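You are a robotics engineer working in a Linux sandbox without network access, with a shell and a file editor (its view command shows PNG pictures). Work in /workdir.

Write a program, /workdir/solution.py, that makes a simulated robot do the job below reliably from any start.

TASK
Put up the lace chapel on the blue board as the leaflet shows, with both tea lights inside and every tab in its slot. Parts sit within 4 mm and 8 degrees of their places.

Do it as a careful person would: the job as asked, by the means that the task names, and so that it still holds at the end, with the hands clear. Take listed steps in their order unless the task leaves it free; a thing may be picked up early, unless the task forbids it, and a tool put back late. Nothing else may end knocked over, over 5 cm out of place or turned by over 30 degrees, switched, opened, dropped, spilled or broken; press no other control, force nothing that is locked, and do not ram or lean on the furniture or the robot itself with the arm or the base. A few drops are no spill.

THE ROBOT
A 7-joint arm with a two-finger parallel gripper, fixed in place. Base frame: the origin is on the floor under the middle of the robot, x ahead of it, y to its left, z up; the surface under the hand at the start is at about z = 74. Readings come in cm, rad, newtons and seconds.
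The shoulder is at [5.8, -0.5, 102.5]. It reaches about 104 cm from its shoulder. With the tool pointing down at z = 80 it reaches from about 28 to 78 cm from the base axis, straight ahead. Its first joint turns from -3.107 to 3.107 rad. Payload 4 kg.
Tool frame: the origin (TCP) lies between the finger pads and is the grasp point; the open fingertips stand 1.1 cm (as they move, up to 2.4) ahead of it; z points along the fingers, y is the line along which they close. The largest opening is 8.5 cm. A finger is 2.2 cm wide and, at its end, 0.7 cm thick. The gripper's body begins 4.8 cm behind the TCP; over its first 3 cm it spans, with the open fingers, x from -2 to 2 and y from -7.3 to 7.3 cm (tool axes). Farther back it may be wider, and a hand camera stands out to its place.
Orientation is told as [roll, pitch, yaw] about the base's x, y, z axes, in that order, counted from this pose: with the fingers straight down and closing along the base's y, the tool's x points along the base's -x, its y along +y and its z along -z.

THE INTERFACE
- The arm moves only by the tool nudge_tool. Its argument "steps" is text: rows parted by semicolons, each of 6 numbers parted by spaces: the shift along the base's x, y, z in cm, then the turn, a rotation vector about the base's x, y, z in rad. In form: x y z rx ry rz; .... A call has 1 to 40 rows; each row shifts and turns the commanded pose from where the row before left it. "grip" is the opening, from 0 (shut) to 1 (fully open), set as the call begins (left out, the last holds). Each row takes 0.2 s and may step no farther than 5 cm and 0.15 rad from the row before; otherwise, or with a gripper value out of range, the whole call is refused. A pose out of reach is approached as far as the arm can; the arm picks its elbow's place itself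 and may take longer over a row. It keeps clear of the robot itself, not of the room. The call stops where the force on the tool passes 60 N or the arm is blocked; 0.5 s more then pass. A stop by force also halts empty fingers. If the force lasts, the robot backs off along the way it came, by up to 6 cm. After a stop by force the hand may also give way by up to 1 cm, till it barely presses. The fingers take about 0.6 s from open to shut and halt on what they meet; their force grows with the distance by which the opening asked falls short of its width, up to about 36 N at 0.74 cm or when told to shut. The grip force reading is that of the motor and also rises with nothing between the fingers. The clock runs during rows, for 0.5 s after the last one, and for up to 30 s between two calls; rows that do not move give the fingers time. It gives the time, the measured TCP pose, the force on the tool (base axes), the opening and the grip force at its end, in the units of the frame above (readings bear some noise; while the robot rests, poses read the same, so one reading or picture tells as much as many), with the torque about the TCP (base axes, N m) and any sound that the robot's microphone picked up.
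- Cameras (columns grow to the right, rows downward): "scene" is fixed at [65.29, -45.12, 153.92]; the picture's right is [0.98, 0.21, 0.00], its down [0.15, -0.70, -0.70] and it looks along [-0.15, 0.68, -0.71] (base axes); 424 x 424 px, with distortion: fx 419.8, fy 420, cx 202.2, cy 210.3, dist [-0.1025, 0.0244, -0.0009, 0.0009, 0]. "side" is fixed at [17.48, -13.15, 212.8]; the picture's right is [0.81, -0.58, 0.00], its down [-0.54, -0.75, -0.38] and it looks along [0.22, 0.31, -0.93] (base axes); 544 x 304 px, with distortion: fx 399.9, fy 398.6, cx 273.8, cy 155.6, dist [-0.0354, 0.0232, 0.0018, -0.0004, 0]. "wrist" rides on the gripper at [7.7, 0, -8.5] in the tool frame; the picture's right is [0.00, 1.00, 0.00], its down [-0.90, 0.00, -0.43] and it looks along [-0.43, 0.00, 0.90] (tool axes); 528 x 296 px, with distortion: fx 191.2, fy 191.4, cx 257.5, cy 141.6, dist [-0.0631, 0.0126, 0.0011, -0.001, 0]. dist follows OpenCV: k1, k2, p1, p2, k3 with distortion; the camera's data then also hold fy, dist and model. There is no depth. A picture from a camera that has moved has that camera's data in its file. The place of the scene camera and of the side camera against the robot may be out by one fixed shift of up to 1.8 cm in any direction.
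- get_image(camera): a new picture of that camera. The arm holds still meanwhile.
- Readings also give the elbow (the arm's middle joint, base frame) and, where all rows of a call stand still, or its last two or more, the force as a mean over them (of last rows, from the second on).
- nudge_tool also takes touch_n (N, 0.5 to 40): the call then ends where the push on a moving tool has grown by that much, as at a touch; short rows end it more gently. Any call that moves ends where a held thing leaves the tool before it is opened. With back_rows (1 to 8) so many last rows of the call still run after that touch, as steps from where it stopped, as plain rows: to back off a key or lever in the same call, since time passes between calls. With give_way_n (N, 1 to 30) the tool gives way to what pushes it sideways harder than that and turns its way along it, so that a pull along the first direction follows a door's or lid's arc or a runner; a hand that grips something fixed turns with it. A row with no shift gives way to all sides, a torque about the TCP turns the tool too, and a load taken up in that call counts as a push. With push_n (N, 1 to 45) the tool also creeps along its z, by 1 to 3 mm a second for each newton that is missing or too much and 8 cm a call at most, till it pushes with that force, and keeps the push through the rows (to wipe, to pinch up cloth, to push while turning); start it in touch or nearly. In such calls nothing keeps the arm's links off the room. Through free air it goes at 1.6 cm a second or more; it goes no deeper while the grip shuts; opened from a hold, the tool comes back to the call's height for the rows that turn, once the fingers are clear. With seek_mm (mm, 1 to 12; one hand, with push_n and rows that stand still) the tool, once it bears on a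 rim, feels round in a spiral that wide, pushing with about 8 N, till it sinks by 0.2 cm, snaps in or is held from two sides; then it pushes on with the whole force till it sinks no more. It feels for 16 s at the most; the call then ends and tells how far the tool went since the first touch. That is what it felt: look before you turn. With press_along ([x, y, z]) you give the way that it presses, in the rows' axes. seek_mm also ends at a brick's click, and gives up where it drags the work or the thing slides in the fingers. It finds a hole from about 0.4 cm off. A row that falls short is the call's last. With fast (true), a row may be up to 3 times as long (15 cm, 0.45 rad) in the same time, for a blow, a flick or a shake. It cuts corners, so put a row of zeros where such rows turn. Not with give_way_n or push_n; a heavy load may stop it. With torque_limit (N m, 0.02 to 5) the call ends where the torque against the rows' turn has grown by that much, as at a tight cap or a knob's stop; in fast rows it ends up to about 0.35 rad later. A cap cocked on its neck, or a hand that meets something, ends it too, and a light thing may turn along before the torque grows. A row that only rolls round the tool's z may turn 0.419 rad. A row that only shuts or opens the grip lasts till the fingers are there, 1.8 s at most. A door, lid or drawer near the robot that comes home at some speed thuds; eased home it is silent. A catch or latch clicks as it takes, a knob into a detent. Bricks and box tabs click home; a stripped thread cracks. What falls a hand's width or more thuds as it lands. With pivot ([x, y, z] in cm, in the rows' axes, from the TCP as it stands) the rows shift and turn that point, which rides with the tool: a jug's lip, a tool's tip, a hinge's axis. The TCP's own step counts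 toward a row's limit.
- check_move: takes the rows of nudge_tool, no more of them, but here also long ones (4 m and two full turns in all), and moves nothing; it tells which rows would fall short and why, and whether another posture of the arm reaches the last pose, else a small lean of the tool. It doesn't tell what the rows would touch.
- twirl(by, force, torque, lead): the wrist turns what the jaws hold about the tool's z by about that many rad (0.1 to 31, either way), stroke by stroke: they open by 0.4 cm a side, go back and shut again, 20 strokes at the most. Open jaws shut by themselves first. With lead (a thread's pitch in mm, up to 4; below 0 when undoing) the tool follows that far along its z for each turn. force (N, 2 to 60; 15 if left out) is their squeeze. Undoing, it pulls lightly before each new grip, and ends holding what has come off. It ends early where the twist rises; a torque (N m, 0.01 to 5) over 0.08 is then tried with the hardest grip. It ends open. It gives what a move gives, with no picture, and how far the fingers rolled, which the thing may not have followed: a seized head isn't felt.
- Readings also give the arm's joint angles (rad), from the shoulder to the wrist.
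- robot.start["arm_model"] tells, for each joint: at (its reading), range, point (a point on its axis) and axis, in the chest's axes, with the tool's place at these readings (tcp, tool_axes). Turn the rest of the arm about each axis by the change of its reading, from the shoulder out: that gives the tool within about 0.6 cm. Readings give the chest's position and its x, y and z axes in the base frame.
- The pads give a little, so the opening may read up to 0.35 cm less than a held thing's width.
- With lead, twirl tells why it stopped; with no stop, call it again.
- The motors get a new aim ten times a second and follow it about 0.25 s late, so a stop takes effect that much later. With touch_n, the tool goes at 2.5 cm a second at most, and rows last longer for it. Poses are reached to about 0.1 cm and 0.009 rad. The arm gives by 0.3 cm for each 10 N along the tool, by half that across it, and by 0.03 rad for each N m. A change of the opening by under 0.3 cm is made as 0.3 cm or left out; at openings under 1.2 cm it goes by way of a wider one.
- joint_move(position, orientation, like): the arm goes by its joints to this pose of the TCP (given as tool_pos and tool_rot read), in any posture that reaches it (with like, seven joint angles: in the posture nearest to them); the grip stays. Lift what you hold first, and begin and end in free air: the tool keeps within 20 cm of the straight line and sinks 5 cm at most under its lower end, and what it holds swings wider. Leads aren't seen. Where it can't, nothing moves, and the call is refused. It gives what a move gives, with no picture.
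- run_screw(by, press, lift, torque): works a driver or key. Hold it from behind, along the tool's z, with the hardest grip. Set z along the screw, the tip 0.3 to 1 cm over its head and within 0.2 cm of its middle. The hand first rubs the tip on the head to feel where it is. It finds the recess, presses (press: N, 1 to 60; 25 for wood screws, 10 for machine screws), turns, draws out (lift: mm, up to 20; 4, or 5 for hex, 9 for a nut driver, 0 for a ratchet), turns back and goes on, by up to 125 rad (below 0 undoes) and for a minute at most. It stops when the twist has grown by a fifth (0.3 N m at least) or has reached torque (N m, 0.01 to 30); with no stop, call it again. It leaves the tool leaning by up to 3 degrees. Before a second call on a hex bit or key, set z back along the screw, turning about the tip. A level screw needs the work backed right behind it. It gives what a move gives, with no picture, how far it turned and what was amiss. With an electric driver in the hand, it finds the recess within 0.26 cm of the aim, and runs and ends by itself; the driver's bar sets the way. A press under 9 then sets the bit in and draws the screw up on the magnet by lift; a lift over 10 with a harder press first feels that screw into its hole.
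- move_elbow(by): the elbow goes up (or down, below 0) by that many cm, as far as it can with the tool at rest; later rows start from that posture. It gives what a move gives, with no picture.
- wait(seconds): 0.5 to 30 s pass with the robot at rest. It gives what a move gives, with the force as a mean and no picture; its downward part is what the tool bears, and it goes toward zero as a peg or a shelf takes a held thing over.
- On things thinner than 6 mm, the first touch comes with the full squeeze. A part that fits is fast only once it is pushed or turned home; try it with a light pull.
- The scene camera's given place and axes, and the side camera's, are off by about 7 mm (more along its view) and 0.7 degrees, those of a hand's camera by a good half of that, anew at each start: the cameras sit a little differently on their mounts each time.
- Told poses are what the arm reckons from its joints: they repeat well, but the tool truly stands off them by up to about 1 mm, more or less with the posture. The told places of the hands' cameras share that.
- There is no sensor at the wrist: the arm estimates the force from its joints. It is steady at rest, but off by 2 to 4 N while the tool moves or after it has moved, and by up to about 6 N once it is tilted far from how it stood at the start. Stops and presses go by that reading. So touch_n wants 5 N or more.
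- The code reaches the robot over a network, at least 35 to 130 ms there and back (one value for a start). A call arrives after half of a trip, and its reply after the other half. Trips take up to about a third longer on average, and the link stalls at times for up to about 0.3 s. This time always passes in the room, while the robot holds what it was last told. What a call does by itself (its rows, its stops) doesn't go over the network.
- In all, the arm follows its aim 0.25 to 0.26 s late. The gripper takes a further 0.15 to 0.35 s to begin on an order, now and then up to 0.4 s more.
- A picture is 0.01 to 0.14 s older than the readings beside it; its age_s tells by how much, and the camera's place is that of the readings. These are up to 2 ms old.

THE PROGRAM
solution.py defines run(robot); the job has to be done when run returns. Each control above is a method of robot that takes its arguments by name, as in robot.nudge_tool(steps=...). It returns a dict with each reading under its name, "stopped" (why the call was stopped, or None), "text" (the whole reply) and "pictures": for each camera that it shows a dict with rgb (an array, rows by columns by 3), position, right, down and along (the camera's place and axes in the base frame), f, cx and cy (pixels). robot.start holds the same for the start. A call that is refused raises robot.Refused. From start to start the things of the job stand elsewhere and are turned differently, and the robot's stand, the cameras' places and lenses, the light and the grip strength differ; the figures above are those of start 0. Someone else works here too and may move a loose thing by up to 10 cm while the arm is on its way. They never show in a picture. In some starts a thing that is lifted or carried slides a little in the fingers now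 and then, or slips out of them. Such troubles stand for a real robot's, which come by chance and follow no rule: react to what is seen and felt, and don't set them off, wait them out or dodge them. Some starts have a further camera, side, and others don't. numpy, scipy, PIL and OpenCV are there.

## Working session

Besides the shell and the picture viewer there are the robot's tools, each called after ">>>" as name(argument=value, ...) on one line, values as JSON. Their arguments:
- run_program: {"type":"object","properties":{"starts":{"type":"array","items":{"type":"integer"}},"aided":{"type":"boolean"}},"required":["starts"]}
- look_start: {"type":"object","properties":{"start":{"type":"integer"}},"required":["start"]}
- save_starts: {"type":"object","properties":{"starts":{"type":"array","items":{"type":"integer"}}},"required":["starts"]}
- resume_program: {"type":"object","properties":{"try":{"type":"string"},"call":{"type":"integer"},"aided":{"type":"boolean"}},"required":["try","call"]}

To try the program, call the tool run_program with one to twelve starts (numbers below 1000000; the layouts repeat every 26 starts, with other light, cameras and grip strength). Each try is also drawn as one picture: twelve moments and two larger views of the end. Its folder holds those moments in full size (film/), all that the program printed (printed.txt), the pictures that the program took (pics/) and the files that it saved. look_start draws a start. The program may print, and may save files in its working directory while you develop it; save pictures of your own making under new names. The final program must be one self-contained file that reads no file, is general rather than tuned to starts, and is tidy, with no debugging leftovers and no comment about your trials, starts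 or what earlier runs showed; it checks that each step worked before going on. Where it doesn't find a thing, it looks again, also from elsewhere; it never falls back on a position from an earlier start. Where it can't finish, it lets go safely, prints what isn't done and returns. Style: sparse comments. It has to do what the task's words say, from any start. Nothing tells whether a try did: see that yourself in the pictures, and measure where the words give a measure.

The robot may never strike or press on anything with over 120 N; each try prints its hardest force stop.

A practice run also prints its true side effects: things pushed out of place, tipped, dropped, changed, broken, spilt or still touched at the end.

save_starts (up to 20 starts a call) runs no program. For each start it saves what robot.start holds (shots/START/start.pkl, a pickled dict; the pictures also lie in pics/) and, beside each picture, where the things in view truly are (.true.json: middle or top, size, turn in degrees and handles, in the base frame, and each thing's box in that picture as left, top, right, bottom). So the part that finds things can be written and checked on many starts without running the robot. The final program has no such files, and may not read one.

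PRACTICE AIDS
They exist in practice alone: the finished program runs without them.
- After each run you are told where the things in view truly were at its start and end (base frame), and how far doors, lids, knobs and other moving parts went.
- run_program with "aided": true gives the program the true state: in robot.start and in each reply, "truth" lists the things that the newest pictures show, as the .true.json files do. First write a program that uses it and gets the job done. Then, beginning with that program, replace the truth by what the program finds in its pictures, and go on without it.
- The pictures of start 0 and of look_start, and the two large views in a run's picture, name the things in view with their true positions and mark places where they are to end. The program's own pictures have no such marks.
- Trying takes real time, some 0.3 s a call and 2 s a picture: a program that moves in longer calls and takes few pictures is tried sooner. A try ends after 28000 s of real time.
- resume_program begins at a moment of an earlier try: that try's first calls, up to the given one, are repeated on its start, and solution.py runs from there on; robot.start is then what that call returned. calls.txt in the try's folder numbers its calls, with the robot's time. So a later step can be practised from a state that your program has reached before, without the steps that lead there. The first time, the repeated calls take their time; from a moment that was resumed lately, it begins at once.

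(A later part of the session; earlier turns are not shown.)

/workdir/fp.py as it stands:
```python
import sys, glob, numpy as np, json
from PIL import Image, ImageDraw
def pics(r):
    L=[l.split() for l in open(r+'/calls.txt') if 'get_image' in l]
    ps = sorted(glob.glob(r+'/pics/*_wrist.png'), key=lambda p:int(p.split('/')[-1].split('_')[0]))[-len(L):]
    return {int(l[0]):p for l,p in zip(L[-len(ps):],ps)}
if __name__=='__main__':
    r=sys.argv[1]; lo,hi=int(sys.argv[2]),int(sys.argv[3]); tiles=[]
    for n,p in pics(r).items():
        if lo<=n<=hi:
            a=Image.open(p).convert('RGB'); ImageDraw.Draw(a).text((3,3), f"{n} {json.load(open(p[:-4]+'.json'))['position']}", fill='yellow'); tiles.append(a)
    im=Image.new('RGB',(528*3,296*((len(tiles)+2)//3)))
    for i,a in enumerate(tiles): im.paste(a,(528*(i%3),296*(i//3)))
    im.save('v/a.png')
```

>>> run_program(starts=[592,593,594,595,596,597,598,599,600,601,602,603])

```text
start 592: the program ran to its end; ended at 999 s after 680 calls; force stops 0; side effects: none; picture: runs/055_start592/film.png
truly, at the start (base frame, cm): blue slotted board middle [50.1, 25.9, 75.1], turned 43.0 degrees; lace fence middle [27.7, 27.3, 76.8], turned -40.0 degrees; lace fence middle [30.1, 30.2, 76.8], turned -40.0 degrees; lace fence middle [32.6, 33.1, 76.8], turned -40.0 degrees; lace fence middle [35.0, 36.0, 76.8], turned -40.0 degrees; tall lace wall middle [37.6, 39.0, 81.1], turned -40.0 degrees; tall lace wall middle [40.0, 41.9, 81.1], turned -40.0 degrees; tall lace wall middle [42.5, 44.8, 81.1], turned -40.0 degrees; tall lace wall middle [44.9, 47.7, 81.1], turned -40.0 degrees; lace fir middle [56.1, -5.2, 79.2], turned -52.0 degrees; lace fir middle [59.0, -2.9, 79.2], turned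 -52.0 degrees; lace fir middle [62.0, -0.5, 79.2], turned -52.0 degrees; long lace wall middle [65.0, 1.8, 77.9], turned -52.0 degrees; long lace wall middle [68.0, 4.2, 77.9], turned -52.0 degrees; lace gable middle [71.0, 6.5, 79.9], turned -52.0 degrees; lace gable middle [74.0, 8.9, 79.9], turned -52.0 degrees
truly, at the end (base frame, cm): blue slotted board middle [50.1, 26.0, 75.1], turned 43.0 degrees; lace fence middle [50.3, 17.6, 76.8], turned -137.0 degrees; lace fence middle [58.4, 25.3, 76.8], turned -137.0 degrees; lace fence middle [63.0, 29.7, 76.8], turned -137.0 degrees; lace fence middle [45.7, 13.2, 76.8], turned -136.0 degrees; tall lace wall middle [45.0, 21.3, 81.1], turned -137.0 degrees; tall lace wall middle [45.1, 25.2, 81.1], turned 134.0 degrees; tall lace wall middle [41.3, 21.4, 81.1], turned 133.0 degrees; tall lace wall middle [41.3, 25.3, 81.1], turned -136.0 degrees; lace fir middle [56.0, 39.2, 79.2], turned 43.0 degrees; lace fir middle [60.1, 34.8, 79.2], turned 43.0 degrees; lace fir middle [37.3, 20.0, 79.2], turned -137.0 degrees; long lace wall middle [53.5, 28.1, 77.9], turned 43.0 degrees; long lace wall middle [48.5, 33.3, 77.9], turned 43.0 degrees; lace gable middle [47.0, 26.9, 79.9], turned -47.0 degrees; lace gable middle [55.0, 34.5, 79.9], turned -47.0 degrees
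The chapel is up.

start 593: the program ran to its end; ended at 915 s after 713 calls; force stops 0; side effects: none; picture: runs/055_start593/film.png
truly, at the start (base frame, cm): blue slotted board middle [55.1, 20.6, 75.1], turned -120.0 degrees; lace fence middle [27.0, 32.7, 76.8], turned -53.0 degrees; lace fence middle [30.1, 35.0, 76.8], turned -53.0 degrees; lace fence middle [33.1, 37.3, 76.8], turned -53.0 degrees; lace fence middle [36.1, 39.6, 76.8], turned -53.0 degrees; tall lace wall middle [39.3, 42.0, 81.1], turned -53.0 degrees; tall lace wall middle [42.3, 44.3, 81.1], turned -53.0 degrees; tall lace wall middle [45.3, 46.6, 81.1], turned -53.0 degrees; tall lace wall middle [48.3, 48.9, 81.1], turned -53.0 degrees; lace fir middle [61.0, -10.0, 79.2], turned -35.0 degrees; lace fir middle [63.2, -6.9, 79.2], turned -35.0 degrees; lace fir middle [65.3, -3.7, 79.2], turned -35.0 degrees; long lace wall middle [67.5, -0.6, 77.9], turned -35.0 degrees; long lace wall middle [69.7, 2.5, 77.9], turned -35.0 degrees; lace gable middle [71.8, 5.6, 79.9], turned -35.0 degrees; lace gable middle [74.0, 8.8, 79.9], turned -35.0 degrees
truly, at the end (base frame, cm): blue slotted board middle [55.2, 20.7, 75.1], turned -120.0 degrees; lace fence middle [55.9, 34.1, 76.8], turned -120.0 degrees; lace fence middle [52.6, 28.6, 76.8], turned 60.0 degrees; lace fence middle [43.7, 13.4, 76.8], turned -120.0 degrees; lace fence middle [47.0, 19.0, 76.8], turned -120.0 degrees; tall lace wall middle [58.7, 26.4, 81.2], turned -121.0 degrees; tall lace wall middle [62.3, 27.4, 81.2], turned 150.0 degrees; tall lace wall middle [59.7, 22.8, 81.1], turned 150.0 degrees; tall lace wall middle [63.3, 23.8, 81.1], turned -120.0 degrees; lace fir middle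 [53.1, 6.3, 79.2], turned 60.0 degrees; lace fir middle [47.9, 9.4, 79.2], turned 60.0 degrees; lace fir middle [65.8, 30.0, 79.2], turned 59.0 degrees; long lace wall middle [52.5, 17.7, 77.9], turned 60.0 degrees; long lace wall middle [58.7, 14.1, 77.9], turned 59.0 degrees; lace gable middle [52.8, 11.2, 79.9], turned -31.0 degrees; lace gable middle [58.4, 20.6, 79.9], turned -30.0 degrees
The chapel is up.

start 594: the program ran to its end; ended at 948 s after 642 calls; force stops 0; side effects: none; picture: runs/055_start594/film.png
truly, at the start (base frame, cm): blue slotted board middle [47.7, -15.0, 75.1], turned -80.0 degrees; lace fence middle [31.9, 9.0, 76.8], turned -90.0 degrees; lace fence middle [35.7, 9.0, 76.8], turned -90.0 degrees; lace fence middle [39.5, 9.0, 76.8], turned -90.0 degrees; lace fence middle [43.3, 9.0, 76.8], turned -90.0 degrees; tall lace wall middle [47.2, 9.0, 81.1], turned -90.0 degrees; tall lace wall middle [51.0, 9.0, 81.1], turned -90.0 degrees; tall lace wall middle [54.8, 9.0, 81.1], turned -90.0 degrees; tall lace wall middle [58.6, 9.0, 81.1], turned -90.0 degrees; lace fir middle [35.9, -42.9, 79.2], turned -92.0 degrees; lace fir middle [39.7, -43.0, 79.2], turned -92.0 degrees; lace fir middle [43.5, -43.1, 79.2], turned -92.0 degrees; long lace wall middle [47.3, -43.3, 77.9], turned -92.0 degrees; long lace wall middle [51.1, -43.4, 77.9], turned -92.0 degrees; lace gable middle [54.9, -43.5, 79.9], turned -92.0 degrees; lace gable middle [58.7, -43.7, 79.9], turned -92.0 degrees
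truly, at the end (base frame, cm): blue slotted board middle [47.5, -15.0, 75.1], turned -80.0 degrees; lace fence middle [42.3, -21.6, 76.8], turned 100.0 degrees; lace fence middle [39.3, -4.2, 76.8], turned -81.0 degrees; lace fence middle [40.4, -10.6, 76.8], turned 99.0 degrees; lace fence middle [43.3, -27.8, 76.8], turned 100.0 degrees; tall lace wall middle [49.5, -10.5, 81.1], turned -170.0 degrees; tall lace wall middle [46.4, -8.3, 81.1], turned 99.0 degrees; tall lace wall middle [48.6, -5.2, 81.1], turned -171.0 degrees; tall lace wall middle [51.7, -7.4, 81.1], turned 100.0 degrees; lace fir middle [55.1, -27.3, 79.2], turned -81.0 degrees; lace fir middle [49.2, -28.3, 79.2], turned -80.0 degrees; lace fir middle [49.7, -1.1, 79.2], turned 99.0 degrees; long lace wall middle [47.3, -18.9, 77.9], turned -80.0 degrees; long lace wall middle [54.4, -17.7, 77.9], turned -80.0 degrees; lace gable middle [51.7, -23.8, 79.9], turned 10.0 degrees; lace gable middle [49.9, -13.0, 79.9], turned 9.0 degrees
The chapel is up.

start 595: the program ran to its end; ended at 870 s after 678 calls; force stops 0; side effects: none; picture: runs/055_start595/film.png
truly, at the start (base frame, cm): blue slotted board middle [45.0, 36.4, 75.1], turned -154.0 degrees; lace fence middle [19.7, 39.5, 76.8], turned -45.0 degrees; lace fence middle [22.4, 42.2, 76.8], turned -45.0 degrees; lace fence middle [25.1, 44.9, 76.8], turned -45.0 degrees; lace fence middle [27.8, 47.6, 76.8], turned -45.0 degrees; tall lace wall middle [30.6, 50.4, 81.1], turned -45.0 degrees; tall lace wall middle [33.3, 53.1, 81.1], turned -45.0 degrees; tall lace wall middle [35.9, 55.7, 81.1], turned -45.0 degrees; tall lace wall middle [38.6, 58.4, 81.1], turned -45.0 degrees; lace fir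 middle [56.4, 7.2, 79.2], turned -44.0 degrees; lace fir middle [59.1, 9.9, 79.2], turned -44.0 degrees; lace fir middle [61.8, 12.6, 79.2], turned -44.0 degrees; long lace wall middle [64.4, 15.3, 77.9], turned -44.0 degrees; long lace wall middle [67.1, 18.0, 77.9], turned -44.0 degrees; lace gable middle [69.7, 20.7, 79.9], turned -44.0 degrees; lace gable middle [72.4, 23.4, 79.9], turned -44.0 degrees
truly, at the end (base frame, cm): blue slotted board middle [45.0, 36.4, 75.1], turned -154.0 degrees; lace fence middle [31.5, 36.9, 76.8], turned -154.0 degrees; lace fence middle [53.1, 47.1, 76.8], turned -154.0 degrees; lace fence middle [37.3, 39.6, 76.8], turned -154.0 degrees; lace fence middle [47.4, 44.4, 76.8], turned -154.0 degrees; tall lace wall middle [49.9, 35.6, 81.1], turned -64.0 degrees; tall lace wall middle [51.2, 39.2, 81.1], turned -154.0 degrees; tall lace wall middle [54.8, 37.9, 81.1], turned -65.0 degrees; tall lace wall middle [53.5, 34.3, 81.1], turned -155.0 degrees; lace fir middle [59.1, 38.1, 79.2], turned 26.0 degrees; lace fir middle [32.7, 31.1, 79.2], turned 26.0 degrees; lace fir middle [35.3, 25.7, 79.2], turned 26.0 degrees; long lace wall middle [41.2, 35.5, 77.9], turned 26.0 degrees; long lace wall middle [44.2, 28.9, 77.9], turned 26.0 degrees; lace gable middle [47.6, 34.6, 79.9], turned 115.0 degrees; lace gable middle [37.7, 29.9, 79.9], turned -65.0 degrees
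The chapel is up.

start 596: the program ran to its end; ended at 952 s after 664 calls; force stops 0; side effects: none; picture: runs/055_start596/film.png
truly, at the start (base frame, cm): blue slotted board middle [46.0, -10.3, 75.1], turned -6.0 degrees; lace fence middle [28.1, 10.5, 76.8], turned -95.0 degrees; lace fence middle [31.9, 10.2, 76.8], turned -95.0 degrees; lace fence middle [35.7, 9.9, 76.8], turned -95.0 degrees; lace fence middle [39.5, 9.6, 76.8], turned -95.0 degrees; tall lace wall middle [43.4, 9.3, 81.1], turned -95.0 degrees; tall lace wall middle [47.2, 9.0, 81.1], turned -95.0 degrees; tall lace wall middle [51.0, 8.7, 81.1], turned -95.0 degrees; tall lace wall middle [54.8, 8.4, 81.1], turned -95.0 degrees; lace fir middle [42.2, -36.1, 79.2], turned -98.0 degrees; lace fir middle [46.0, -36.6, 79.2], turned -98.0 degrees; lace fir middle [49.8, -37.2, 79.2], turned -98.0 degrees; long lace wall middle [53.5, -37.7, 77.9], turned -98.0 degrees; long lace wall middle [57.3, -38.2, 77.9], turned -98.0 degrees; lace gable middle [61.0, -38.8, 79.9], turned -98.0 degrees; lace gable middle [64.8, -39.3, 79.9], turned -98.0 degrees
truly, at the end (base frame, cm): blue slotted board middle [46.0, -10.3, 75.1], turned -6.0 degrees; lace fence middle [39.8, -15.9, 76.8], turned 174.0 degrees; lace fence middle [51.0, -17.1, 76.8], turned 174.0 degrees; lace fence middle [57.4, -17.7, 76.8], turned 174.0 degrees; lace fence middle [33.5, -15.3, 76.8], turned 174.0 degrees; tall lace wall middle [42.2, -7.2, 81.1], turned 84.0 degrees; tall lace wall middle [39.2, -9.5, 81.1], turned 174.0 degrees; tall lace wall middle [36.8, -6.6, 81.1], turned 84.0 degrees; tall lace wall middle [39.8, -4.2, 81.1], turned 174.0 degrees; lace fir middle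 [33.2, -4.5, 79.2], turned 174.0 degrees; lace fir middle [59.3, -12.2, 79.2], turned -6.0 degrees; lace fir middle [59.9, -6.2, 79.2], turned -6.0 degrees; long lace wall middle [49.8, -11.5, 77.9], turned -6.0 degrees; long lace wall middle [50.5, -4.4, 77.9], turned -6.0 degrees; lace gable middle [55.6, -8.5, 79.9], turned -96.0 degrees; lace gable middle [44.7, -7.4, 79.9], turned 84.0 degrees
The chapel is up.

start 597: the program ran to its end; ended at 1739 s after 1171 calls; force stops 0; side effects: none; picture: runs/055_start597/film.png
truly, at the start (base frame, cm): blue slotted board middle [60.0, 23.2, 75.1], turned -125.0 degrees; lace fence middle [35.1, 29.7, 76.8], turned -45.0 degrees; lace fence middle [37.8, 32.4, 76.8], turned -45.0 degrees; lace fence middle [40.5, 35.0, 76.8], turned -45.0 degrees; lace fence middle [43.2, 37.7, 76.8], turned -45.0 degrees; tall lace wall middle [46.0, 40.5, 81.1], turned -45.0 degrees; tall lace wall middle [48.7, 43.2, 81.1], turned -45.0 degrees; tall lace wall middle [51.4, 45.8, 81.1], turned -45.0 degrees; tall lace wall middle [54.1, 48.5, 81.1], turned -45.0 degrees; lace fir middle [67.2, -6.2, 79.2], turned -44.0 degrees; lace fir middle [69.8, -3.4, 79.2], turned -44.0 degrees; lace fir middle [72.5, -0.7, 79.2], turned -44.0 degrees; long lace wall middle [75.1, 2.0, 77.9], turned -44.0 degrees; long lace wall middle [77.7, 4.8, 77.9], turned -44.0 degrees; lace gable middle [80.4, 7.5, 79.9], turned -44.0 degrees; lace gable middle [83.0, 10.3, 79.9], turned -44.0 degrees
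truly, at the end (base frame, cm): blue slotted board middle [60.0, 23.2, 75.1], turned -125.0 degrees; lace fence middle [58.1, 31.3, 76.8], turned 55.0 degrees; lace fence middle [61.8, 36.6, 76.8], turned -125.0 degrees; lace fence middle [51.7, 22.1, 76.8], turned -125.0 degrees; lace fence middle [48.0, 16.8, 76.8], turned -125.0 degrees; tall lace wall middle [68.4, 25.6, 81.1], turned -125.0 degrees; tall lace wall middle [64.7, 25.0, 81.1], turned 145.0 degrees; tall lace wall middle [63.9, 28.7, 81.1], turned -125.0 degrees; tall lace wall middle [67.7, 29.3, 81.1], turned 145.0 degrees; lace fir middle [71.4, 31.6, 79.2], turned -125.0 degrees; lace fir middle [51.9, 12.4, 79.2], turned -125.0 degrees; lace fir middle [56.8, 9.0, 79.2], turned 55.0 degrees; long lace wall middle [63.0, 16.3, 77.9], turned 55.0 degrees; long lace wall middle [57.1, 20.4, 77.9], turned 55.0 degrees; lace gable middle [63.2, 22.8, 79.9], turned -35.0 degrees; lace gable middle [56.9, 13.8, 79.9], turned 145.0 degrees
The chapel is up.

start 598: the program ran to its end; ended at 906 s after 635 calls; force stops 0; side effects: none; picture: runs/055_start598/film.png
truly, at the start (base frame, cm): blue slotted board middle [55.3, 22.1, 75.1], turned -136.0 degrees; lace fence middle [28.5, 31.1, 76.8], turned -41.0 degrees; lace fence middle [31.0, 34.0, 76.8], turned -41.0 degrees; lace fence middle [33.4, 36.9, 76.8], turned -41.0 degrees; lace fence middle [35.9, 39.7, 76.8], turned -41.0 degrees; tall lace wall middle [38.5, 42.7, 81.1], turned -41.0 degrees; tall lace wall middle [41.0, 45.6, 81.1], turned -41.0 degrees; tall lace wall middle [43.5, 48.4, 81.1], turned -41.0 degrees; tall lace wall middle [46.0, 51.3, 81.1], turned -41.0 degrees; lace fir middle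 [69.6, -2.6, 79.2], turned -20.0 degrees; lace fir middle [70.9, 1.0, 79.2], turned -20.0 degrees; lace fir middle [72.2, 4.5, 79.2], turned -20.0 degrees; long lace wall middle [73.5, 8.1, 77.9], turned -20.0 degrees; long lace wall middle [74.7, 11.7, 77.9], turned -20.0 degrees; lace gable middle [76.0, 15.3, 79.9], turned -20.0 degrees; lace gable middle [77.3, 18.9, 79.9], turned -20.0 degrees
truly, at the end (base frame, cm): blue slotted board middle [55.3, 22.2, 75.1], turned -136.0 degrees; lace fence middle [59.6, 35.0, 76.8], turned -136.0 degrees; lace fence middle [42.4, 18.3, 76.8], turned -136.0 degrees; lace fence middle [47.0, 22.8, 76.8], turned -136.0 degrees; lace fence middle [55.0, 30.6, 76.8], turned -136.0 degrees; tall lace wall middle [60.2, 23.1, 81.1], turned 134.0 degrees; tall lace wall middle [64.0, 26.8, 81.1], turned 134.0 degrees; tall lace wall middle [60.3, 26.9, 81.1], turned -136.0 degrees; tall lace wall middle [64.0, 23.0, 81.1], turned -136.0 degrees; lace fir middle [68.1, 28.4, 79.2], turned 44.0 degrees; lace fir middle [49.6, 9.0, 79.2], turned 44.0 degrees; lace fir middle [45.4, 13.3, 79.2], turned 44.0 degrees; long lace wall middle [57.0, 14.9, 77.9], turned 44.0 degrees; long lace wall middle [52.0, 20.1, 77.9], turned 44.0 degrees; lace gable middle [50.5, 13.7, 79.9], turned -46.0 degrees; lace gable middle [58.4, 21.4, 79.9], turned -46.0 degrees
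The chapel is up.

start 599: the program ran to its end; ended at 874 s after 642 calls; force stops 0; side effects: none; picture: runs/055_start599/film.png
truly, at the start (base frame, cm): blue slotted board middle [48.0, -20.2, 75.1], turned -105.0 degrees; lace fence middle [35.5, 3.4, 76.8], turned -90.0 degrees; lace fence middle [39.3, 3.4, 76.8], turned -90.0 degrees; lace fence middle [43.1, 3.4, 76.8], turned -90.0 degrees; lace fence middle [46.9, 3.4, 76.8], turned -90.0 degrees; tall lace wall middle [50.8, 3.4, 81.1], turned -90.0 degrees; tall lace wall middle [54.6, 3.5, 81.1], turned -90.0 degrees; tall lace wall middle [58.4, 3.5, 81.1], turned -90.0 degrees; tall lace wall middle [62.2, 3.5, 81.1], turned -90.0 degrees; lace fir middle [28.3, -48.5, 79.2], turned -87.0 degrees; lace fir middle [32.1, -48.2, 79.2], turned -87.0 degrees; lace fir middle [35.8, -48.0, 79.2], turned -87.0 degrees; long lace wall middle [39.6, -47.8, 77.9], turned -87.0 degrees; long lace wall middle [43.4, -47.6, 77.9], turned -87.0 degrees; lace gable middle [47.2, -47.4, 79.9], turned -87.0 degrees; lace gable middle [51.0, -47.2, 79.9], turned -87.0 degrees
truly, at the end (base frame, cm): blue slotted board middle [48.1, -20.2, 75.1], turned -105.0 degrees; lace fence middle [45.1, -7.0, 76.8], turned -104.0 degrees; lace fence middle [43.5, -13.3, 76.8], turned 76.0 degrees; lace fence middle [40.7, -24.0, 76.8], turned 75.0 degrees; lace fence middle [39.1, -30.3, 76.8], turned 75.0 degrees; tall lace wall middle [49.9, -13.6, 81.1], turned 75.0 degrees; tall lace wall middle [53.2, -11.7, 81.1], turned 166.0 degrees; tall lace wall middle [51.8, -16.9, 81.1], turned 165.0 degrees; tall lace wall middle [55.1, -15.0, 81.1], turned 76.0 degrees; lace fir middle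 [50.0, -34.6, 79.2], turned -105.0 degrees; lace fir middle [44.2, -33.1, 79.2], turned -105.0 degrees; lace fir middle [55.8, -8.4, 79.2], turned 75.0 degrees; long lace wall middle [46.3, -23.7, 77.9], turned -105.0 degrees; long lace wall middle [53.3, -25.5, 77.9], turned -105.0 degrees; lace gable middle [48.4, -30.0, 79.9], turned -14.0 degrees; lace gable middle [51.2, -19.3, 79.9], turned -15.0 degrees
The chapel is up.

start 600: the program ran to its end; ended at 935 s after 635 calls; force stops 0; side effects: none; picture: runs/055_start600/film.png
truly, at the start (base frame, cm): blue slotted board middle [61.3, 10.5, 75.1], turned -123.0 degrees; lace fence middle [30.3, 21.8, 76.8], turned -45.0 degrees; lace fence middle [33.0, 24.5, 76.8], turned -45.0 degrees; lace fence middle [35.7, 27.2, 76.8], turned -45.0 degrees; lace fence middle [38.4, 29.9, 76.8], turned -45.0 degrees; tall lace wall middle [41.2, 32.7, 81.1], turned -45.0 degrees; tall lace wall middle [43.9, 35.4, 81.1], turned -45.0 degrees; tall lace wall middle [46.5, 38.1, 81.1], turned -45.0 degrees; tall lace wall middle [49.2, 40.7, 81.1], turned -45.0 degrees; lace fir middle [65.6, -16.3, 79.2], turned -50.0 degrees; lace fir middle [68.5, -13.8, 79.2], turned -50.0 degrees; lace fir middle [71.4, -11.4, 79.2], turned -50.0 degrees; long lace wall middle [74.3, -8.9, 77.9], turned -50.0 degrees; long lace wall middle [77.2, -6.5, 77.9], turned -50.0 degrees; lace gable middle [80.1, -4.0, 79.9], turned -50.0 degrees; lace gable middle [83.0, -1.6, 79.9], turned -50.0 degrees
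truly, at the end (base frame, cm): blue slotted board middle [61.3, 10.6, 75.1], turned -123.0 degrees; lace fence middle [62.6, 24.0, 76.8], turned 57.0 degrees; lace fence middle [59.1, 18.6, 76.8], turned -122.0 degrees; lace fence middle [49.6, 3.8, 76.8], turned 57.0 degrees; lace fence middle [53.0, 9.2, 76.8], turned 57.0 degrees; tall lace wall middle [65.0, 16.3, 81.1], turned 57.0 degrees; tall lace wall middle [68.7, 17.1, 81.1], turned -33.0 degrees; tall lace wall middle [65.8, 12.5, 81.1], turned -33.0 degrees; tall lace wall middle [69.6, 13.3, 81.1], turned 57.0 degrees; lace fir middle [58.7, -3.7, 79.2], turned 57.0 degrees; lace fir middle [53.6, -0.5, 79.2], turned 57.0 degrees; lace fir middle [72.3, 19.4, 79.2], turned 57.0 degrees; long lace wall middle [58.5, 7.7, 77.9], turned 57.0 degrees; long lace wall middle [64.6, 3.8, 77.9], turned 57.0 degrees; lace gable middle [58.5, 1.2, 79.9], turned -33.0 degrees; lace gable middle [64.5, 10.4, 79.9], turned -33.0 degrees
The chapel is up.

start 601: the program ran to its end; ended at 886 s after 641 calls; force stops 0; side effects: none; picture: runs/055_start601/film.png
truly, at the start (base frame, cm): blue slotted board middle [49.2, 28.7, 75.1], turned -65.0 degrees; lace fence middle [24.2, 39.3, 76.8], turned -45.0 degrees; lace fence middle [26.9, 42.0, 76.8], turned -45.0 degrees; lace fence middle [29.6, 44.7, 76.8], turned -45.0 degrees; lace fence middle [32.3, 47.4, 76.8], turned -45.0 degrees; tall lace wall middle [35.1, 50.1, 81.1], turned -45.0 degrees; tall lace wall middle [37.8, 52.8, 81.1], turned -45.0 degrees; tall lace wall middle [40.5, 55.5, 81.1], turned -45.0 degrees; tall lace wall middle [43.2, 58.2, 81.1], turned -45.0 degrees; lace fir middle [61.8, 4.4, 79.2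], turned -48.0 degrees; lace fir middle [64.6, 7.0, 79.2], turned -48.0 degrees; lace fir middle [67.4, 9.5, 79.2], turned -48.0 degrees; long lace wall middle [70.2, 12.1, 77.9], turned -48.0 degrees; long lace wall middle [73.0, 14.7, 77.9], turned -48.0 degrees; lace gable middle [75.9, 17.2, 79.9], turned -48.0 degrees; lace gable middle [78.7, 19.8, 79.9], turned -48.0 degrees
truly, at the end (base frame, cm): blue slotted board middle [49.2, 28.7, 75.1], turned -65.0 degrees; lace fence middle [38.5, 37.0, 76.8], turned -65.0 degrees; lace fence middle [41.2, 31.2, 76.8], turned 115.0 degrees; lace fence middle [45.8, 21.0, 76.8], turned -65.0 degrees; lace fence middle [48.5, 15.2, 76.8], turned 115.0 degrees; tall lace wall middle [50.0, 33.6, 81.1], turned -155.0 degrees; tall lace wall middle [46.5, 35.0, 81.1], turned -65.0 degrees; tall lace wall middle [47.7, 38.5, 81.1], turned -156.0 degrees; tall lace wall middle [51.4, 37.1, 81.1], turned -65.0 degrees; lace fir middle [47.6, 42.7, 79.2], turned 115.0 degrees; lace fir middle [59.7, 18.8, 79.2], turned -65.0 degrees; lace fir middle [54.3, 16.3, 79.2], turned -65.0 degrees; long lace wall middle [50.0, 24.8, 77.9], turned 115.0 degrees; long lace wall middle [56.6, 27.8, 77.9], turned 115.0 degrees; lace gable middle [55.6, 21.3, 79.9], turned 25.0 degrees; lace gable middle [51.0, 31.3, 79.9], turned 25.0 degrees
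The chapel is up.

start 602: the program ran to its end; ended at 915 s after 677 calls; force stops 0; side effects: none; picture: runs/055_start602/film.png
truly, at the start (base frame, cm): blue slotted board middle [49.7, -22.7, 75.1], turned 177.0 degrees; lace fence middle [32.1, -5.9, 76.8], turned -83.0 degrees; lace fence middle [35.9, -5.5, 76.8], turned -83.0 degrees; lace fence middle [39.7, -5.0, 76.8], turned -83.0 degrees; lace fence middle [43.4, -4.5, 76.8], turned -83.0 degrees; tall lace wall middle [47.3, -4.0, 81.1], turned -83.0 degrees; tall lace wall middle [51.1, -3.5, 81.1], turned -83.0 degrees; tall lace wall middle [54.9, -3.1, 81.1], turned -83.0 degrees; tall lace wall middle [58.6, -2.6, 81.1], turned -83.0 degrees; lace fir middle [35.6, -58.9, 79.2], turned -70.0 degrees; lace fir middle [39.2, -57.6, 79.2], turned -70.0 degrees; lace fir middle [42.7, -56.3, 79.2], turned -70.0 degrees; long lace wall middle [46.3, -55.0, 77.9], turned -70.0 degrees; long lace wall middle [49.9, -53.6, 77.9], turned -70.0 degrees; lace gable middle [53.4, -52.3, 79.9], turned -70.0 degrees; lace gable middle [57.0, -51.0, 79.9], turned -70.0 degrees
truly, at the end (base frame, cm): blue slotted board middle [49.7, -22.7, 75.1], turned 177.0 degrees; lace fence middle [55.7, -16.8, 76.8], turned -3.0 degrees; lace fence middle [62.1, -17.2, 76.8], turned -3.0 degrees; lace fence middle [38.1, -15.8, 76.8], turned -3.0 degrees; lace fence middle [44.5, -16.2, 76.8], turned -3.0 degrees; tall lace wall middle [53.7, -25.7, 81.1], turned -93.0 degrees; tall lace wall middle [56.5, -23.2, 81.1], turned -3.0 degrees; tall lace wall middle [59.1, -26.1, 81.1], turned -93.0 degrees; tall lace wall middle [56.2, -28.5, 81.1], turned -3.0 degrees; lace fir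 middle [62.9, -27.9, 79.2], turned 177.0 degrees; lace fir middle [36.0, -27.4, 79.2], turned -3.0 degrees; lace fir middle [36.4, -21.4, 79.2], turned -3.0 degrees; long lace wall middle [45.4, -28.9, 77.9], turned -3.0 degrees; long lace wall middle [45.9, -21.7, 77.9], turned -3.0 degrees; lace gable middle [40.2, -24.9, 79.9], turned -93.0 degrees; lace gable middle [51.2, -25.6, 79.9], turned -93.0 degrees
The chapel is up.

start 603: the program ran to its end; ended at 1000 s after 703 calls; force stops 0; side effects: none; picture: runs/055_start603/film.png
truly, at the start (base frame, cm): blue slotted board middle [47.4, 28.0, 75.1], turned -40.0 degrees; lace fence middle [18.6, 31.8, 76.8], turned -47.0 degrees; lace fence middle [21.4, 34.4, 76.8], turned -47.0 degrees; lace fence middle [24.2, 37.0, 76.8], turned -47.0 degrees; lace fence middle [26.9, 39.6, 76.8], turned -47.0 degrees; tall lace wall middle [29.8, 42.3, 81.1], turned -47.0 degrees; tall lace wall middle [32.6, 44.9, 81.1], turned -47.0 degrees; tall lace wall middle [35.3, 47.5, 81.1], turned -47.0 degrees; tall lace wall middle [38.1, 50.1, 81.1], turned -47.0 degrees; lace fir middle [60.0, -4.7, 79.2], turned -33.0 degrees; lace fir middle [62.1, -1.5, 79.2], turned -33.0 degrees; lace fir middle [64.2, 1.7, 79.2], turned -33.0 degrees; long lace wall middle [66.2, 4.8, 77.9], turned -33.0 degrees; long lace wall middle [68.3, 8.0, 77.9], turned -33.0 degrees; lace gable middle [70.4, 11.2, 79.9], turned -33.0 degrees; lace gable middle [72.5, 14.4, 79.9], turned -33.0 degrees
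truly, at the end (base frame, cm): blue slotted board middle [47.4, 28.0, 75.1], turned -40.0 degrees; lace fence middle [34.2, 31.1, 76.8], turned -40.0 degrees; lace fence middle [47.6, 19.7, 76.8], turned 140.0 degrees; lace fence middle [39.1, 26.9, 76.8], turned 140.0 degrees; lace fence middle [52.5, 15.5, 76.8], turned 140.0 degrees; tall lace wall middle [46.0, 32.8, 81.1], turned -130.0 degrees; tall lace wall middle [41.9, 36.3, 81.1], turned -131.0 degrees; tall lace wall middle [42.3, 32.6, 81.1], turned 140.0 degrees; tall lace wall middle [45.8, 36.6, 81.1], turned 140.0 degrees; lace fir middle [61.1, 23.6, 79.2], turned -40.0 degrees; lace fir middle [57.3, 18.9, 79.2], turned -40.0 degrees; lace fir middle [40.0, 40.2, 79.2], turned 140.0 degrees; long lace wall middle [49.8, 24.9, 77.9], turned -40.0 degrees; long lace wall middle [54.5, 30.4, 77.9], turned -40.0 degrees; lace gable middle [56.4, 24.1, 79.9], turned 50.0 degrees; lace gable middle [47.9, 31.2, 79.9], turned 50.0 degrees
The chapel is up.
```

```bash
cd /workdir && ls runs | tail -14 && rm -f v/a.png && timeout 500 python3 endq.py '055_*' 2>&1 | tail -40
```

```text
054_start589
054_start590
055_start592
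055_start593
055_start594
055_start595
055_start596
055_start597
055_start598
055_start599
055_start600
055_start601
055_start602
055_start603
592 board moved 0.0 | spire 0.7mm (z 0.5) 1.0deg (0.88) | roof 0.7mm (z 0.3) 0.4deg (0.90) | light 0.6mm | light 0.9mm
593 board moved 0.0 | spire 2.6mm (z -2.0) 2.4deg (0.81) | roof 0.6mm (z 0.1) 0.8deg (0.89) | light 0.8mm | light 0.7mm
594 board moved 0.2 | spire 0.3mm (z -0.2) 0.4deg (0.84) | roof 0.3mm (z -0.3) 0.5deg (0.92) | light 0.6mm | light 0.8mm
595 board moved 0.1 | spire 2.3mm (z 1.2) 2.0deg (0.88) | roof 1.8mm (z 0.7) 0.8deg (0.88) | light 0.9mm | light 0.5mm
596 board moved 0.0 | spire 0.9mm (z 0.4) 2.3deg (0.76) | roof 0.3mm (z -0.0) 0.5deg (0.93) | light 0.1mm | light 1.1mm
597 board moved 0.0 | spire 1.2mm (z 0.1) 1.1deg (0.93) | roof 1.4mm (z -0.4) 0.3deg (0.89) | light 0.4mm | light 1.2mm
598 board moved 0.1 | spire 0.4mm (z -0.2) 0.1deg (0.88) | roof 1.6mm (z 0.4) 0.6deg (0.85) | light 1.3mm | light 1.0mm
599 board moved 0.1 | spire 0.6mm (z -0.4) 2.2deg (0.87) | roof 0.9mm (z 0.2) 1.8deg (0.75) | light 1.1mm | light 0.7mm
600 board moved 0.1 | spire 0.5mm (z -0.0) 0.6deg (0.90) | roof 0.3mm (z 0.2) 0.7deg (0.93) | light 0.7mm | light 1.8mm
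601 board moved 0.1 | spire 0.6mm (z -0.6) 0.1deg (0.88) | roof 0.7mm (z 0.2) 0.5deg (0.95) | light 0.8mm | light 0.5mm
602 board moved 0.0 | spire 1.7mm (z 1.2) 2.0deg (0.69) | roof 1.2mm (z -0.4) 0.4deg (0.81) | light 2.0mm | light 0.4mm
603 board moved 0.0 | spire 0.5mm (z -0.1) 0.5deg (0.92) | roof 0.6mm (z -0.3) 0.4deg (0.83) | light 0.2mm | light 0.4mm
```

```bash
cd /workdir && python3 rs.py '055_*' 2>&1 | cut -c1-200 | tail -70
```

```text
# 055_start592
128 gable: !138 part left tool! [159 ga 1.71 43° z1.9] R6:face>board g0.23 t1 [201 ga 1.74 0° z0.7]
460 fence: !472 part left tool! [492 fe 2.05 0° z0.6]
# 055_start593
# 055_start594
422 fence: !436 part left tool! [455 fe 1.98 0° z0.8]
# 055_start595
# 055_start596
101 gable: !114 part left tool! [134 ga 1.84 0° z0.6]
# 055_start597
597 fir: t14 !731 fir does not go into its slot! [764 fi 1.45 0° z0.5]
764 fir: t6
836 fir: !846 part left tool! [868 fi 1.81 69° z0.1] R32:pinch2>deck g1.99 [911 fi 1.66 90° z1.9] R12:scoop>board g0.24 !927 part left tool! [947 fi 1.51 0° z0.6] [980 ro 1.73 39° z7.8] R1:face>board 
# 055_start598
378 spire: !383 spire was moved!
# 055_start599
# 055_start600
47 tea light: [92 te 1.91 0° z1.7]
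# 055_start601
359 spire: !370 part left tool! [391 sp 1.82 0° z-0.0]
# 055_start602
302 tall wall: t5
# 055_start603
267 tall wall: !278 part left tool! [298 ta 1.58 0° z0.6]
389 roof: !400 part left tool! [419 ro 1.85 0° z-0.0]
```

```bash
cd /workdir && python3 rs.py '055_start597*' 2>&1 | cut -c1-900; cat lg.py | head -30; wc -l runs/055_start597/log.txt
```

```text
# 055_start597
597 fir: t14 !731 fir does not go into its slot! [764 fi 1.45 0° z0.5]
764 fir: t6
836 fir: !846 part left tool! [868 fi 1.81 69° z0.1] R32:pinch2>deck g1.99 [911 fi 1.66 90° z1.9] R12:scoop>board g0.24 !927 part left tool! [947 fi 1.51 0° z0.6] [980 ro 1.73 39° z7.8] R1:face>board g0.24 [1018 ro 1.91 0° z6.5] [1051 sp 1.39 114° z5.1] [1067 sp 1.41 114° z5.2] R29:face>table g0.24 [1104 sp 1.53 109° z3.6] R11:pinch1.45>board g1.48 ELSEWHERE ELSEWHERE ELSEWHERE [1152 sp 1.88 0° z11.9]
import sys,re
run,lo,hi=sys.argv[1],int(sys.argv[2]),int(sys.argv[3]); skip=sys.argv[4] if len(sys.argv)>4 else 'go over|   fit|   h |row 1.}|snap'
for l in open(f'runs/{run}/log.txt'):
    try: n=int(l[:4])
    except ValueError: continue
    if lo<=n<=hi and not re.search(skip,l):
        l=re.sub(r', \[0.0, 0.0, 0.0, 1.0\]\]\)| q \[.*|np.float64|; the commanded.*','',l.rstrip()); print(re.sub(r'(\.\d\d)\d+',r'\1',re.sub(' +',' ',l[:4]+l[11:]))[:170])
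1059 runs/055_start597/log.txt
```

View /workdir/runs/055_start597/film.png

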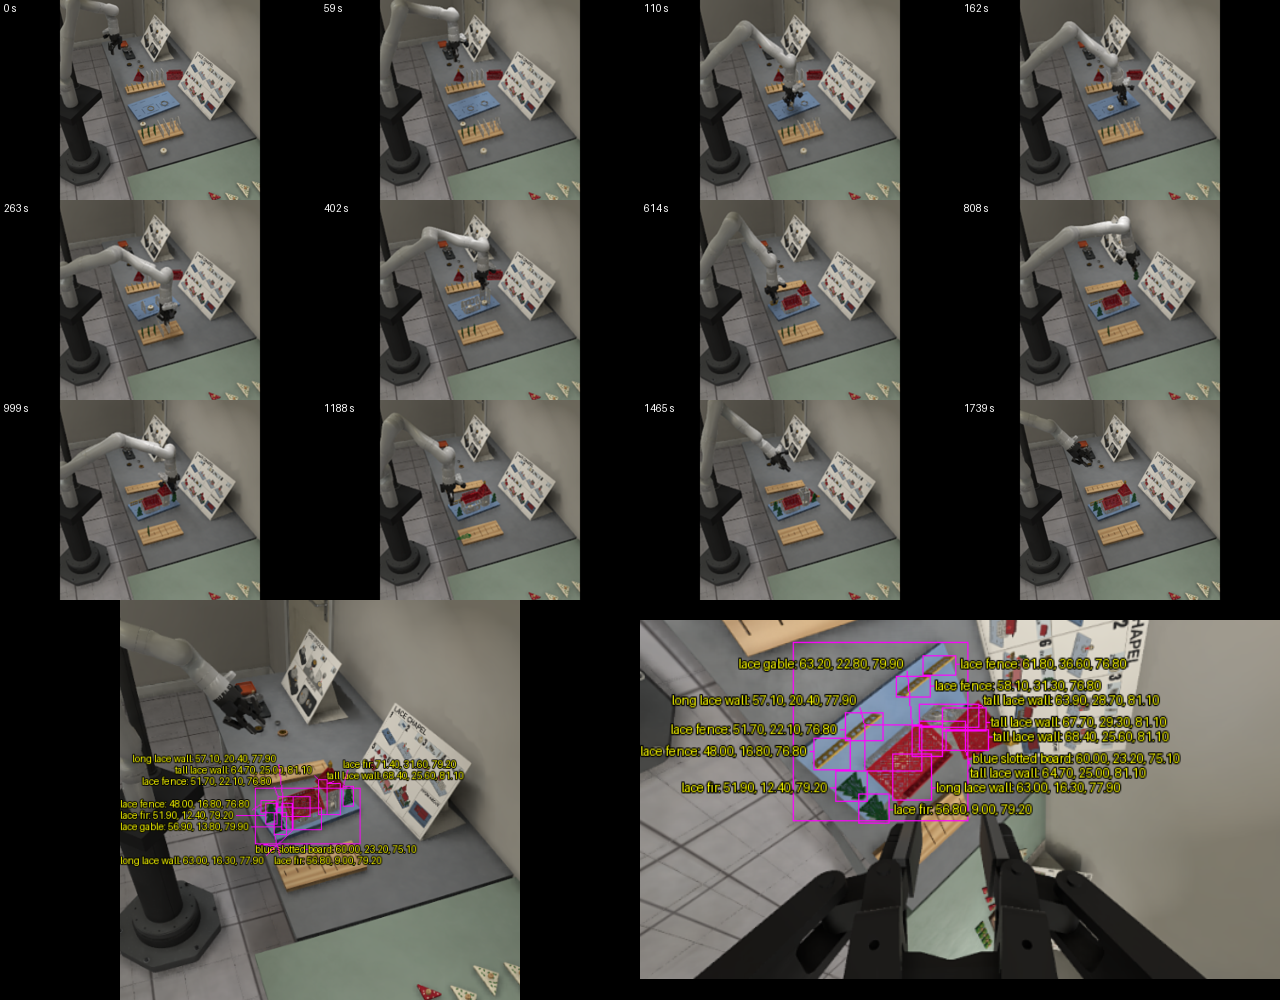

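```bash
cd /workdir && python3 lg.py 055_start597 836 982 | cut -c1-190 | head -120
```

```text
 836 CHECK fir [-0. 0. 0.] [ 0. 0. -0.]
 836 plan cost 0.1
 836 == fir [ 69.86 -3.39 136.25] to [ 13.4 -0.5 180. ] grasp [-0. 0. 7.7] lean 0 cost 0.1
 838 sight wide rack n 170 support 84.0 share 1.00 [75.14 2.08 46.31] moved [-0. -0.04 0.05]
 840 sight wide rack n 155 support 71.0 share 1.00 [75.13 2.07 46.29] moved [-0.01 -0. -0.02]
 843 gripped 0.24 [-0.02 -0.02 -0.00 -0.00 -0. 0.00] [ 1.8 1.1 -0.6]
 845 ALONG wide rack [157. 73. 1.] [-0.03 0.01 -0.02] [ 1.2 0.9 -1.6]
 846 !! {'stopped': 'stopped in row 17: the held thing left the tool
 846 TROUBLE the part left the tool [59.42 8.57 21.98] 100.7
 868 sight board n 336 support 155.0 share 0.99 [ 60.06 23.16 -124.86] moved [0.06 0.05 0.13]
 868 sight wide rack n 719 support 331.0 share 0.91 [75.13 2.06 46.15] moved [-0. -0.01 -0.14]
 868 FOUND 1.81 ('fir', [[-0.76, 0.30, -0.57, 63.40], [-0.64, -0.22, 0.73, 5.49], [0.10, 0.92, 0.36, 74.08]
 868 RESCUE cost 32.4 = pick 13.4 (own 13.1) put 0.8 then 18.2 w (2, 3.4) at [-0. -2.4 0.4] dir [ 0. 0.89 -0.45] to deck wide rack
 876 gripped 1.99 [-0.04 0.08 0.04 0.00 -0.00 0. ] [ 3.5 -0.5 1.7]
 880 sight wide rack n 128 support 64.0 share 1.00 [75.08 1.96 46.18] moved [-0.11 -0.03 0.03]
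 882 sight wide rack n 97 support 39.0 share 1.00 [75.11 2.06 46.22] moved [0.09 0.05 0.04]
 892 SET deck left 0.09
 911 sight wide rack n 802 support 325.0 share 0.89 [75.11 2.04 46.21] moved [-0.01 -0.02 -0.01]
 911 FOUND 1.66 ('fir', [[0.73, 0.01, -0.68, 71.21], [-0.68, -0.00, -0.73, -2.95], [-0.02, 1.0, 0.00, 75.86]
 911 CHECK fir [-0.65 -1.29 1.33] [-90. -0.7 0.7]
 911 RESCUE cost 12.2 = pick 12.1 (own 10.2) put 0.1 then 0.0 w (0.25, 2.5) at [-0. 0. 10.5] dir [ 0. 0. -1.] to fir board
 918 jam 0.84 [ 2. 2.5 -1.4]
 919 gripped 0.24 [ 0.06 -0.01 -0.04 0.00 0.00 -0.00] [ 1.5 2.2 -6.1]
 923 sight board n 49 support 15.0 share 1.00 [ 60.05 23.23 -124.97] moved [-0.06 -0.05 -0.1 ]
 925 sight board n 37 support 15.0 share 1.00 [ 60.04 23.2 -124.92] moved [0.03 0.01 0.05]
 927 !! {'stopped': 'stopped in row 9: the held thing left the tool
 927 TROUBLE the part left the tool [52.04 12.43 55.21] 87.62
 947 sight board n 244 support 95.0 share 0.91 [ 60.03 23.16 -124.86] moved [0.04 0.02 0.05]
 947 FOUND 1.51 ('fir', [[-0.56, 0.82, -0.00, 51.98], [-0.82, -0.56, -0.00, 12.49], [-0.00, -0.00, 1.0, 74.61]
 947 CHECK fir [0.05 0. 0.02] [-0. -0.3 -0. ]
 961 sight board n 396 support 110.0 share 0.96 [ 60.03 23.23 -124.8 ] moved [-0.05 -0.04 0.06]
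 961 sight spire n 136 support 26.1 share 0.37 [ 66.19 27.15 -35.01] moved [ 0.06 -0. 0.61]
 961 others [([66.2, 27.15, -35.01], [136.0, 26.09, 0.38]), ([76.5, 28.16, 10.83], [10.0, 0.0, 0.03]), ([72.33, 28.18, -3.26], [17.0, 1.05, 0.04])]
 961 CHECK spire [0.05 0.02 0.05] [ 0.8 0.4 -0.2]
 961 sight roof n 77 support 5.5 share 0.06 [60.02 18.51 55.24] moved [ 0.06 0.15 -0.36]
 961 others [([60.42, 19.24, 58.81], [93.0, 22.18, 0.17])]
 961 presence fence 0.86 2027
 961 presence fence 0.75 2095
 961 presence fence 0.76 1396
 961 presence fence 0.73 1865
 961 presence fir 0.30 1659
 961 presence fir 0.39 683
 961 presence fir 0.47 2053
 980 sight board n 380 support 99.0 share 0.93 [ 60.02 23.19 -124.81] moved [ 0.04 0.01 -0. ]
 980 sight wide rack n 706 support 302.0 share 0.79 [75.12 2.09 46.26] moved [0.04 0.02 0.05]
 980 FOUND 1.73 ('roof', [[-0.57, 0.63, -0.52, 60.50], [-0.82, -0.44, 0.36, 19.11], [-0.00, 0.63, 0.77, 81.83]
 980 CHECK roof [-0.83 -0.07 1.39] [39.4 0.2 0. ]
 980 RESCUE cost 1.2 = pick 1.1 (own 0.1) put 0.1 then 0.0 w (0.25, 1.3) at [0.1 0. 7.5] dir [-0.06 0. -1. ] to roof board
```

```bash
cd /workdir && cat fs.py | head -40; ls runs/055_start597/pics | wc -l; ls runs/055_start597
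```

```text
from fp import *
T=[]
for a in sys.argv[1:]:
    r,lo,hi=a.split(':'); P=pics(r if '/' in r else 'runs/'+r)
    for n,p in P.items():
        if int(lo)<=n<=int(hi):
            t=Image.open(p).convert('RGB').resize((396,222)); ImageDraw.Draw(t).text((3,3),f'{r[-3:]} {n}',fill='yellow'); T.append(t)
im=Image.new('RGB',(1584,222*((len(T)+3)//4)))
for i,a in enumerate(T): im.paste(a,(396*(i%4),222*(i//4)))
im.save('v/a.png')
522
calls.pkl
calls.txt
cases.pkl
film
film.png
log.txt
pics
printed.txt
solution.py
states.pkl
view1003.pkl
view1005.pkl
view1007.pkl
view1009.pkl
view1011.pkl
view1013.pkl
view1016.pkl
view1018.pkl
view1035.pkl
view1038.pkl
view1041.pkl
view1043.pkl
view1045.pkl
view1047.pkl
view1049.pkl
view1051.pkl
view1053.pkl
view1055.pkl
view1057.pkl
view1059.pkl
view1061.pkl
view1063.pkl
view1065.pkl
view1067.pkl
view1090.pkl
view1092.pkl
view1094.pkl
view1096.pkl
view1098.pkl
view1100.pkl
view1102.pkl
view1104.pkl
view1137.pkl
view1139.pkl
view1141.pkl
view1144.pkl
view1146.pkl
view1148.pkl
view1150.pkl
view1152.pkl
view749.pkl
view752.pkl
view754.pkl
view756.pkl
view758.pkl
view760.pkl
view762.pkl
view764.pkl
view851.pkl
view853.pkl
view855.pkl
view858.pkl
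view860.pkl
view863.pkl
view865.pkl
view868.pkl
view897.pkl
view899.pkl
view901.pkl
view903.pkl
view905.pkl
view907.pkl
view909.pkl
view911.pkl
view932.pkl
view934.pkl
view936.pkl
view938.pkl
view940.pkl
view942.pkl
view944.pkl
view947.pkl
view964.pkl
view966.pkl
view969.pkl
view971.pkl
view973.pkl
view975.pkl
view978.pkl
view980.pkl
```

```bash
cd /workdir && rm -f v/a.png && python3 fs.py 055_start597:834:836 055_start597:851:855 055_start597:923:934 055_start597:1003:1005 055_start597:1020:1036 && python3 lg.py 055_start597 980 1052 | cut -c1-190 | head -60
```

```text
 980 sight board n 380 support 99.0 share 0.93 [ 60.02 23.19 -124.81] moved [ 0.04 0.01 -0. ]
 980 sight wide rack n 706 support 302.0 share 0.79 [75.12 2.09 46.26] moved [0.04 0.02 0.05]
 980 FOUND 1.73 ('roof', [[-0.57, 0.63, -0.52, 60.50], [-0.82, -0.44, 0.36, 19.11], [-0.00, 0.63, 0.77, 81.83]
 980 CHECK roof [-0.83 -0.07 1.39] [39.4 0.2 0. ]
 980 RESCUE cost 1.2 = pick 1.1 (own 0.1) put 0.1 then 0.0 w (0.25, 1.3) at [0.1 0. 7.5] dir [-0.06 0. -1. ] to roof board
 985 gripped 0.24 [-0.04 -0.11 0.01 -0.00 0.00 0.00] [3.1 1.1 1.3]
 989 sight board n 15 support 0.0 share 1.00 [ 60.04 23.18 -124.92] moved [ 0. 0.03 -0.11]
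 991 sight board n 14 support 1.0 share 1.00 [ 60.04 23.18 -124.92] moved [-0. -0.01 0. ]
 998 SET roof left -0.03
1018 sight board n 357 support 86.0 share 0.81 [ 60.02 23.18 -124.82] moved [ 0.01 -0.02 0.1 ]
1018 sight wide rack n 745 support 350.0 share 0.92 [75.15 2.07 46.2 ] moved [ 0.01 -0.03 -0.05]
1018 FOUND 1.91 ('roof', [[-0.57, 0.82, -0.01, 60.20], [-0.82, -0.57, -0.0, 18.36], [-0.00, 0.00, 1.0, 80.51]
1018 CHECK roof [-0.05 0.1 0.06] [ 0.5 0.4 -0.1]
1032 sight board n 378 support 82.0 share 0.72 [ 60.03 23.2 -124.81] moved [-0.02 -0.01 0.01]
1032 sight spire n 1 support 0.0 share 0.01 [ 66.2 26.97 -33.26] moved [ 0.1 -0.14 1.78]
1032 others [([66.16, 26.17, -29.41], [1.0, 0.0, 0.01]), ([77.85, 33.73, -39.72], [7.0, 3.0, 0.17]), ([72.84, 38.24, -43.98], [3.0, 0.15, 0.05])]
1032 presence fence 0.85 2036
1032 presence fence 0.78 2060
1032 presence fence 0.72 1420
1032 presence fence 0.80 1828
1032 presence fir 0.34 1618
1032 presence fir -0.49 675
1032 presence fir 0.45 2031
1032 sight roof n 485 support 97.3 share 0.92 [ 60.19 18.37 -125.1 ] moved [ 0.01 -0.01 -0.24]
1032 CHECK roof [-0.02 0.09 -0.02] [ 0. 0. -0.3]
1051 sight board n 372 support 68.0 share 0.59 [ 60.04 23.2 -124.81] moved [-0.01 0.02 -0. ]
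1051 others [([60.04, 23.2, -124.81], [372.0, 68.0, 0.59]), ([60.04, 23.2, -124.81], [372.0, 68.0, 0.59]), ([61.24, 24.92, -124.81], [293.0, 1.0, 0.01]), ([57.15, 19.04, 
1051 FOUND 1.39 ('spire', [[-0.23, -0.79, 0.56, 67.46], [-0.32, 0.61, 0.72, 33.04], [-0.91, -0.01, -0.40, 79.11]
```

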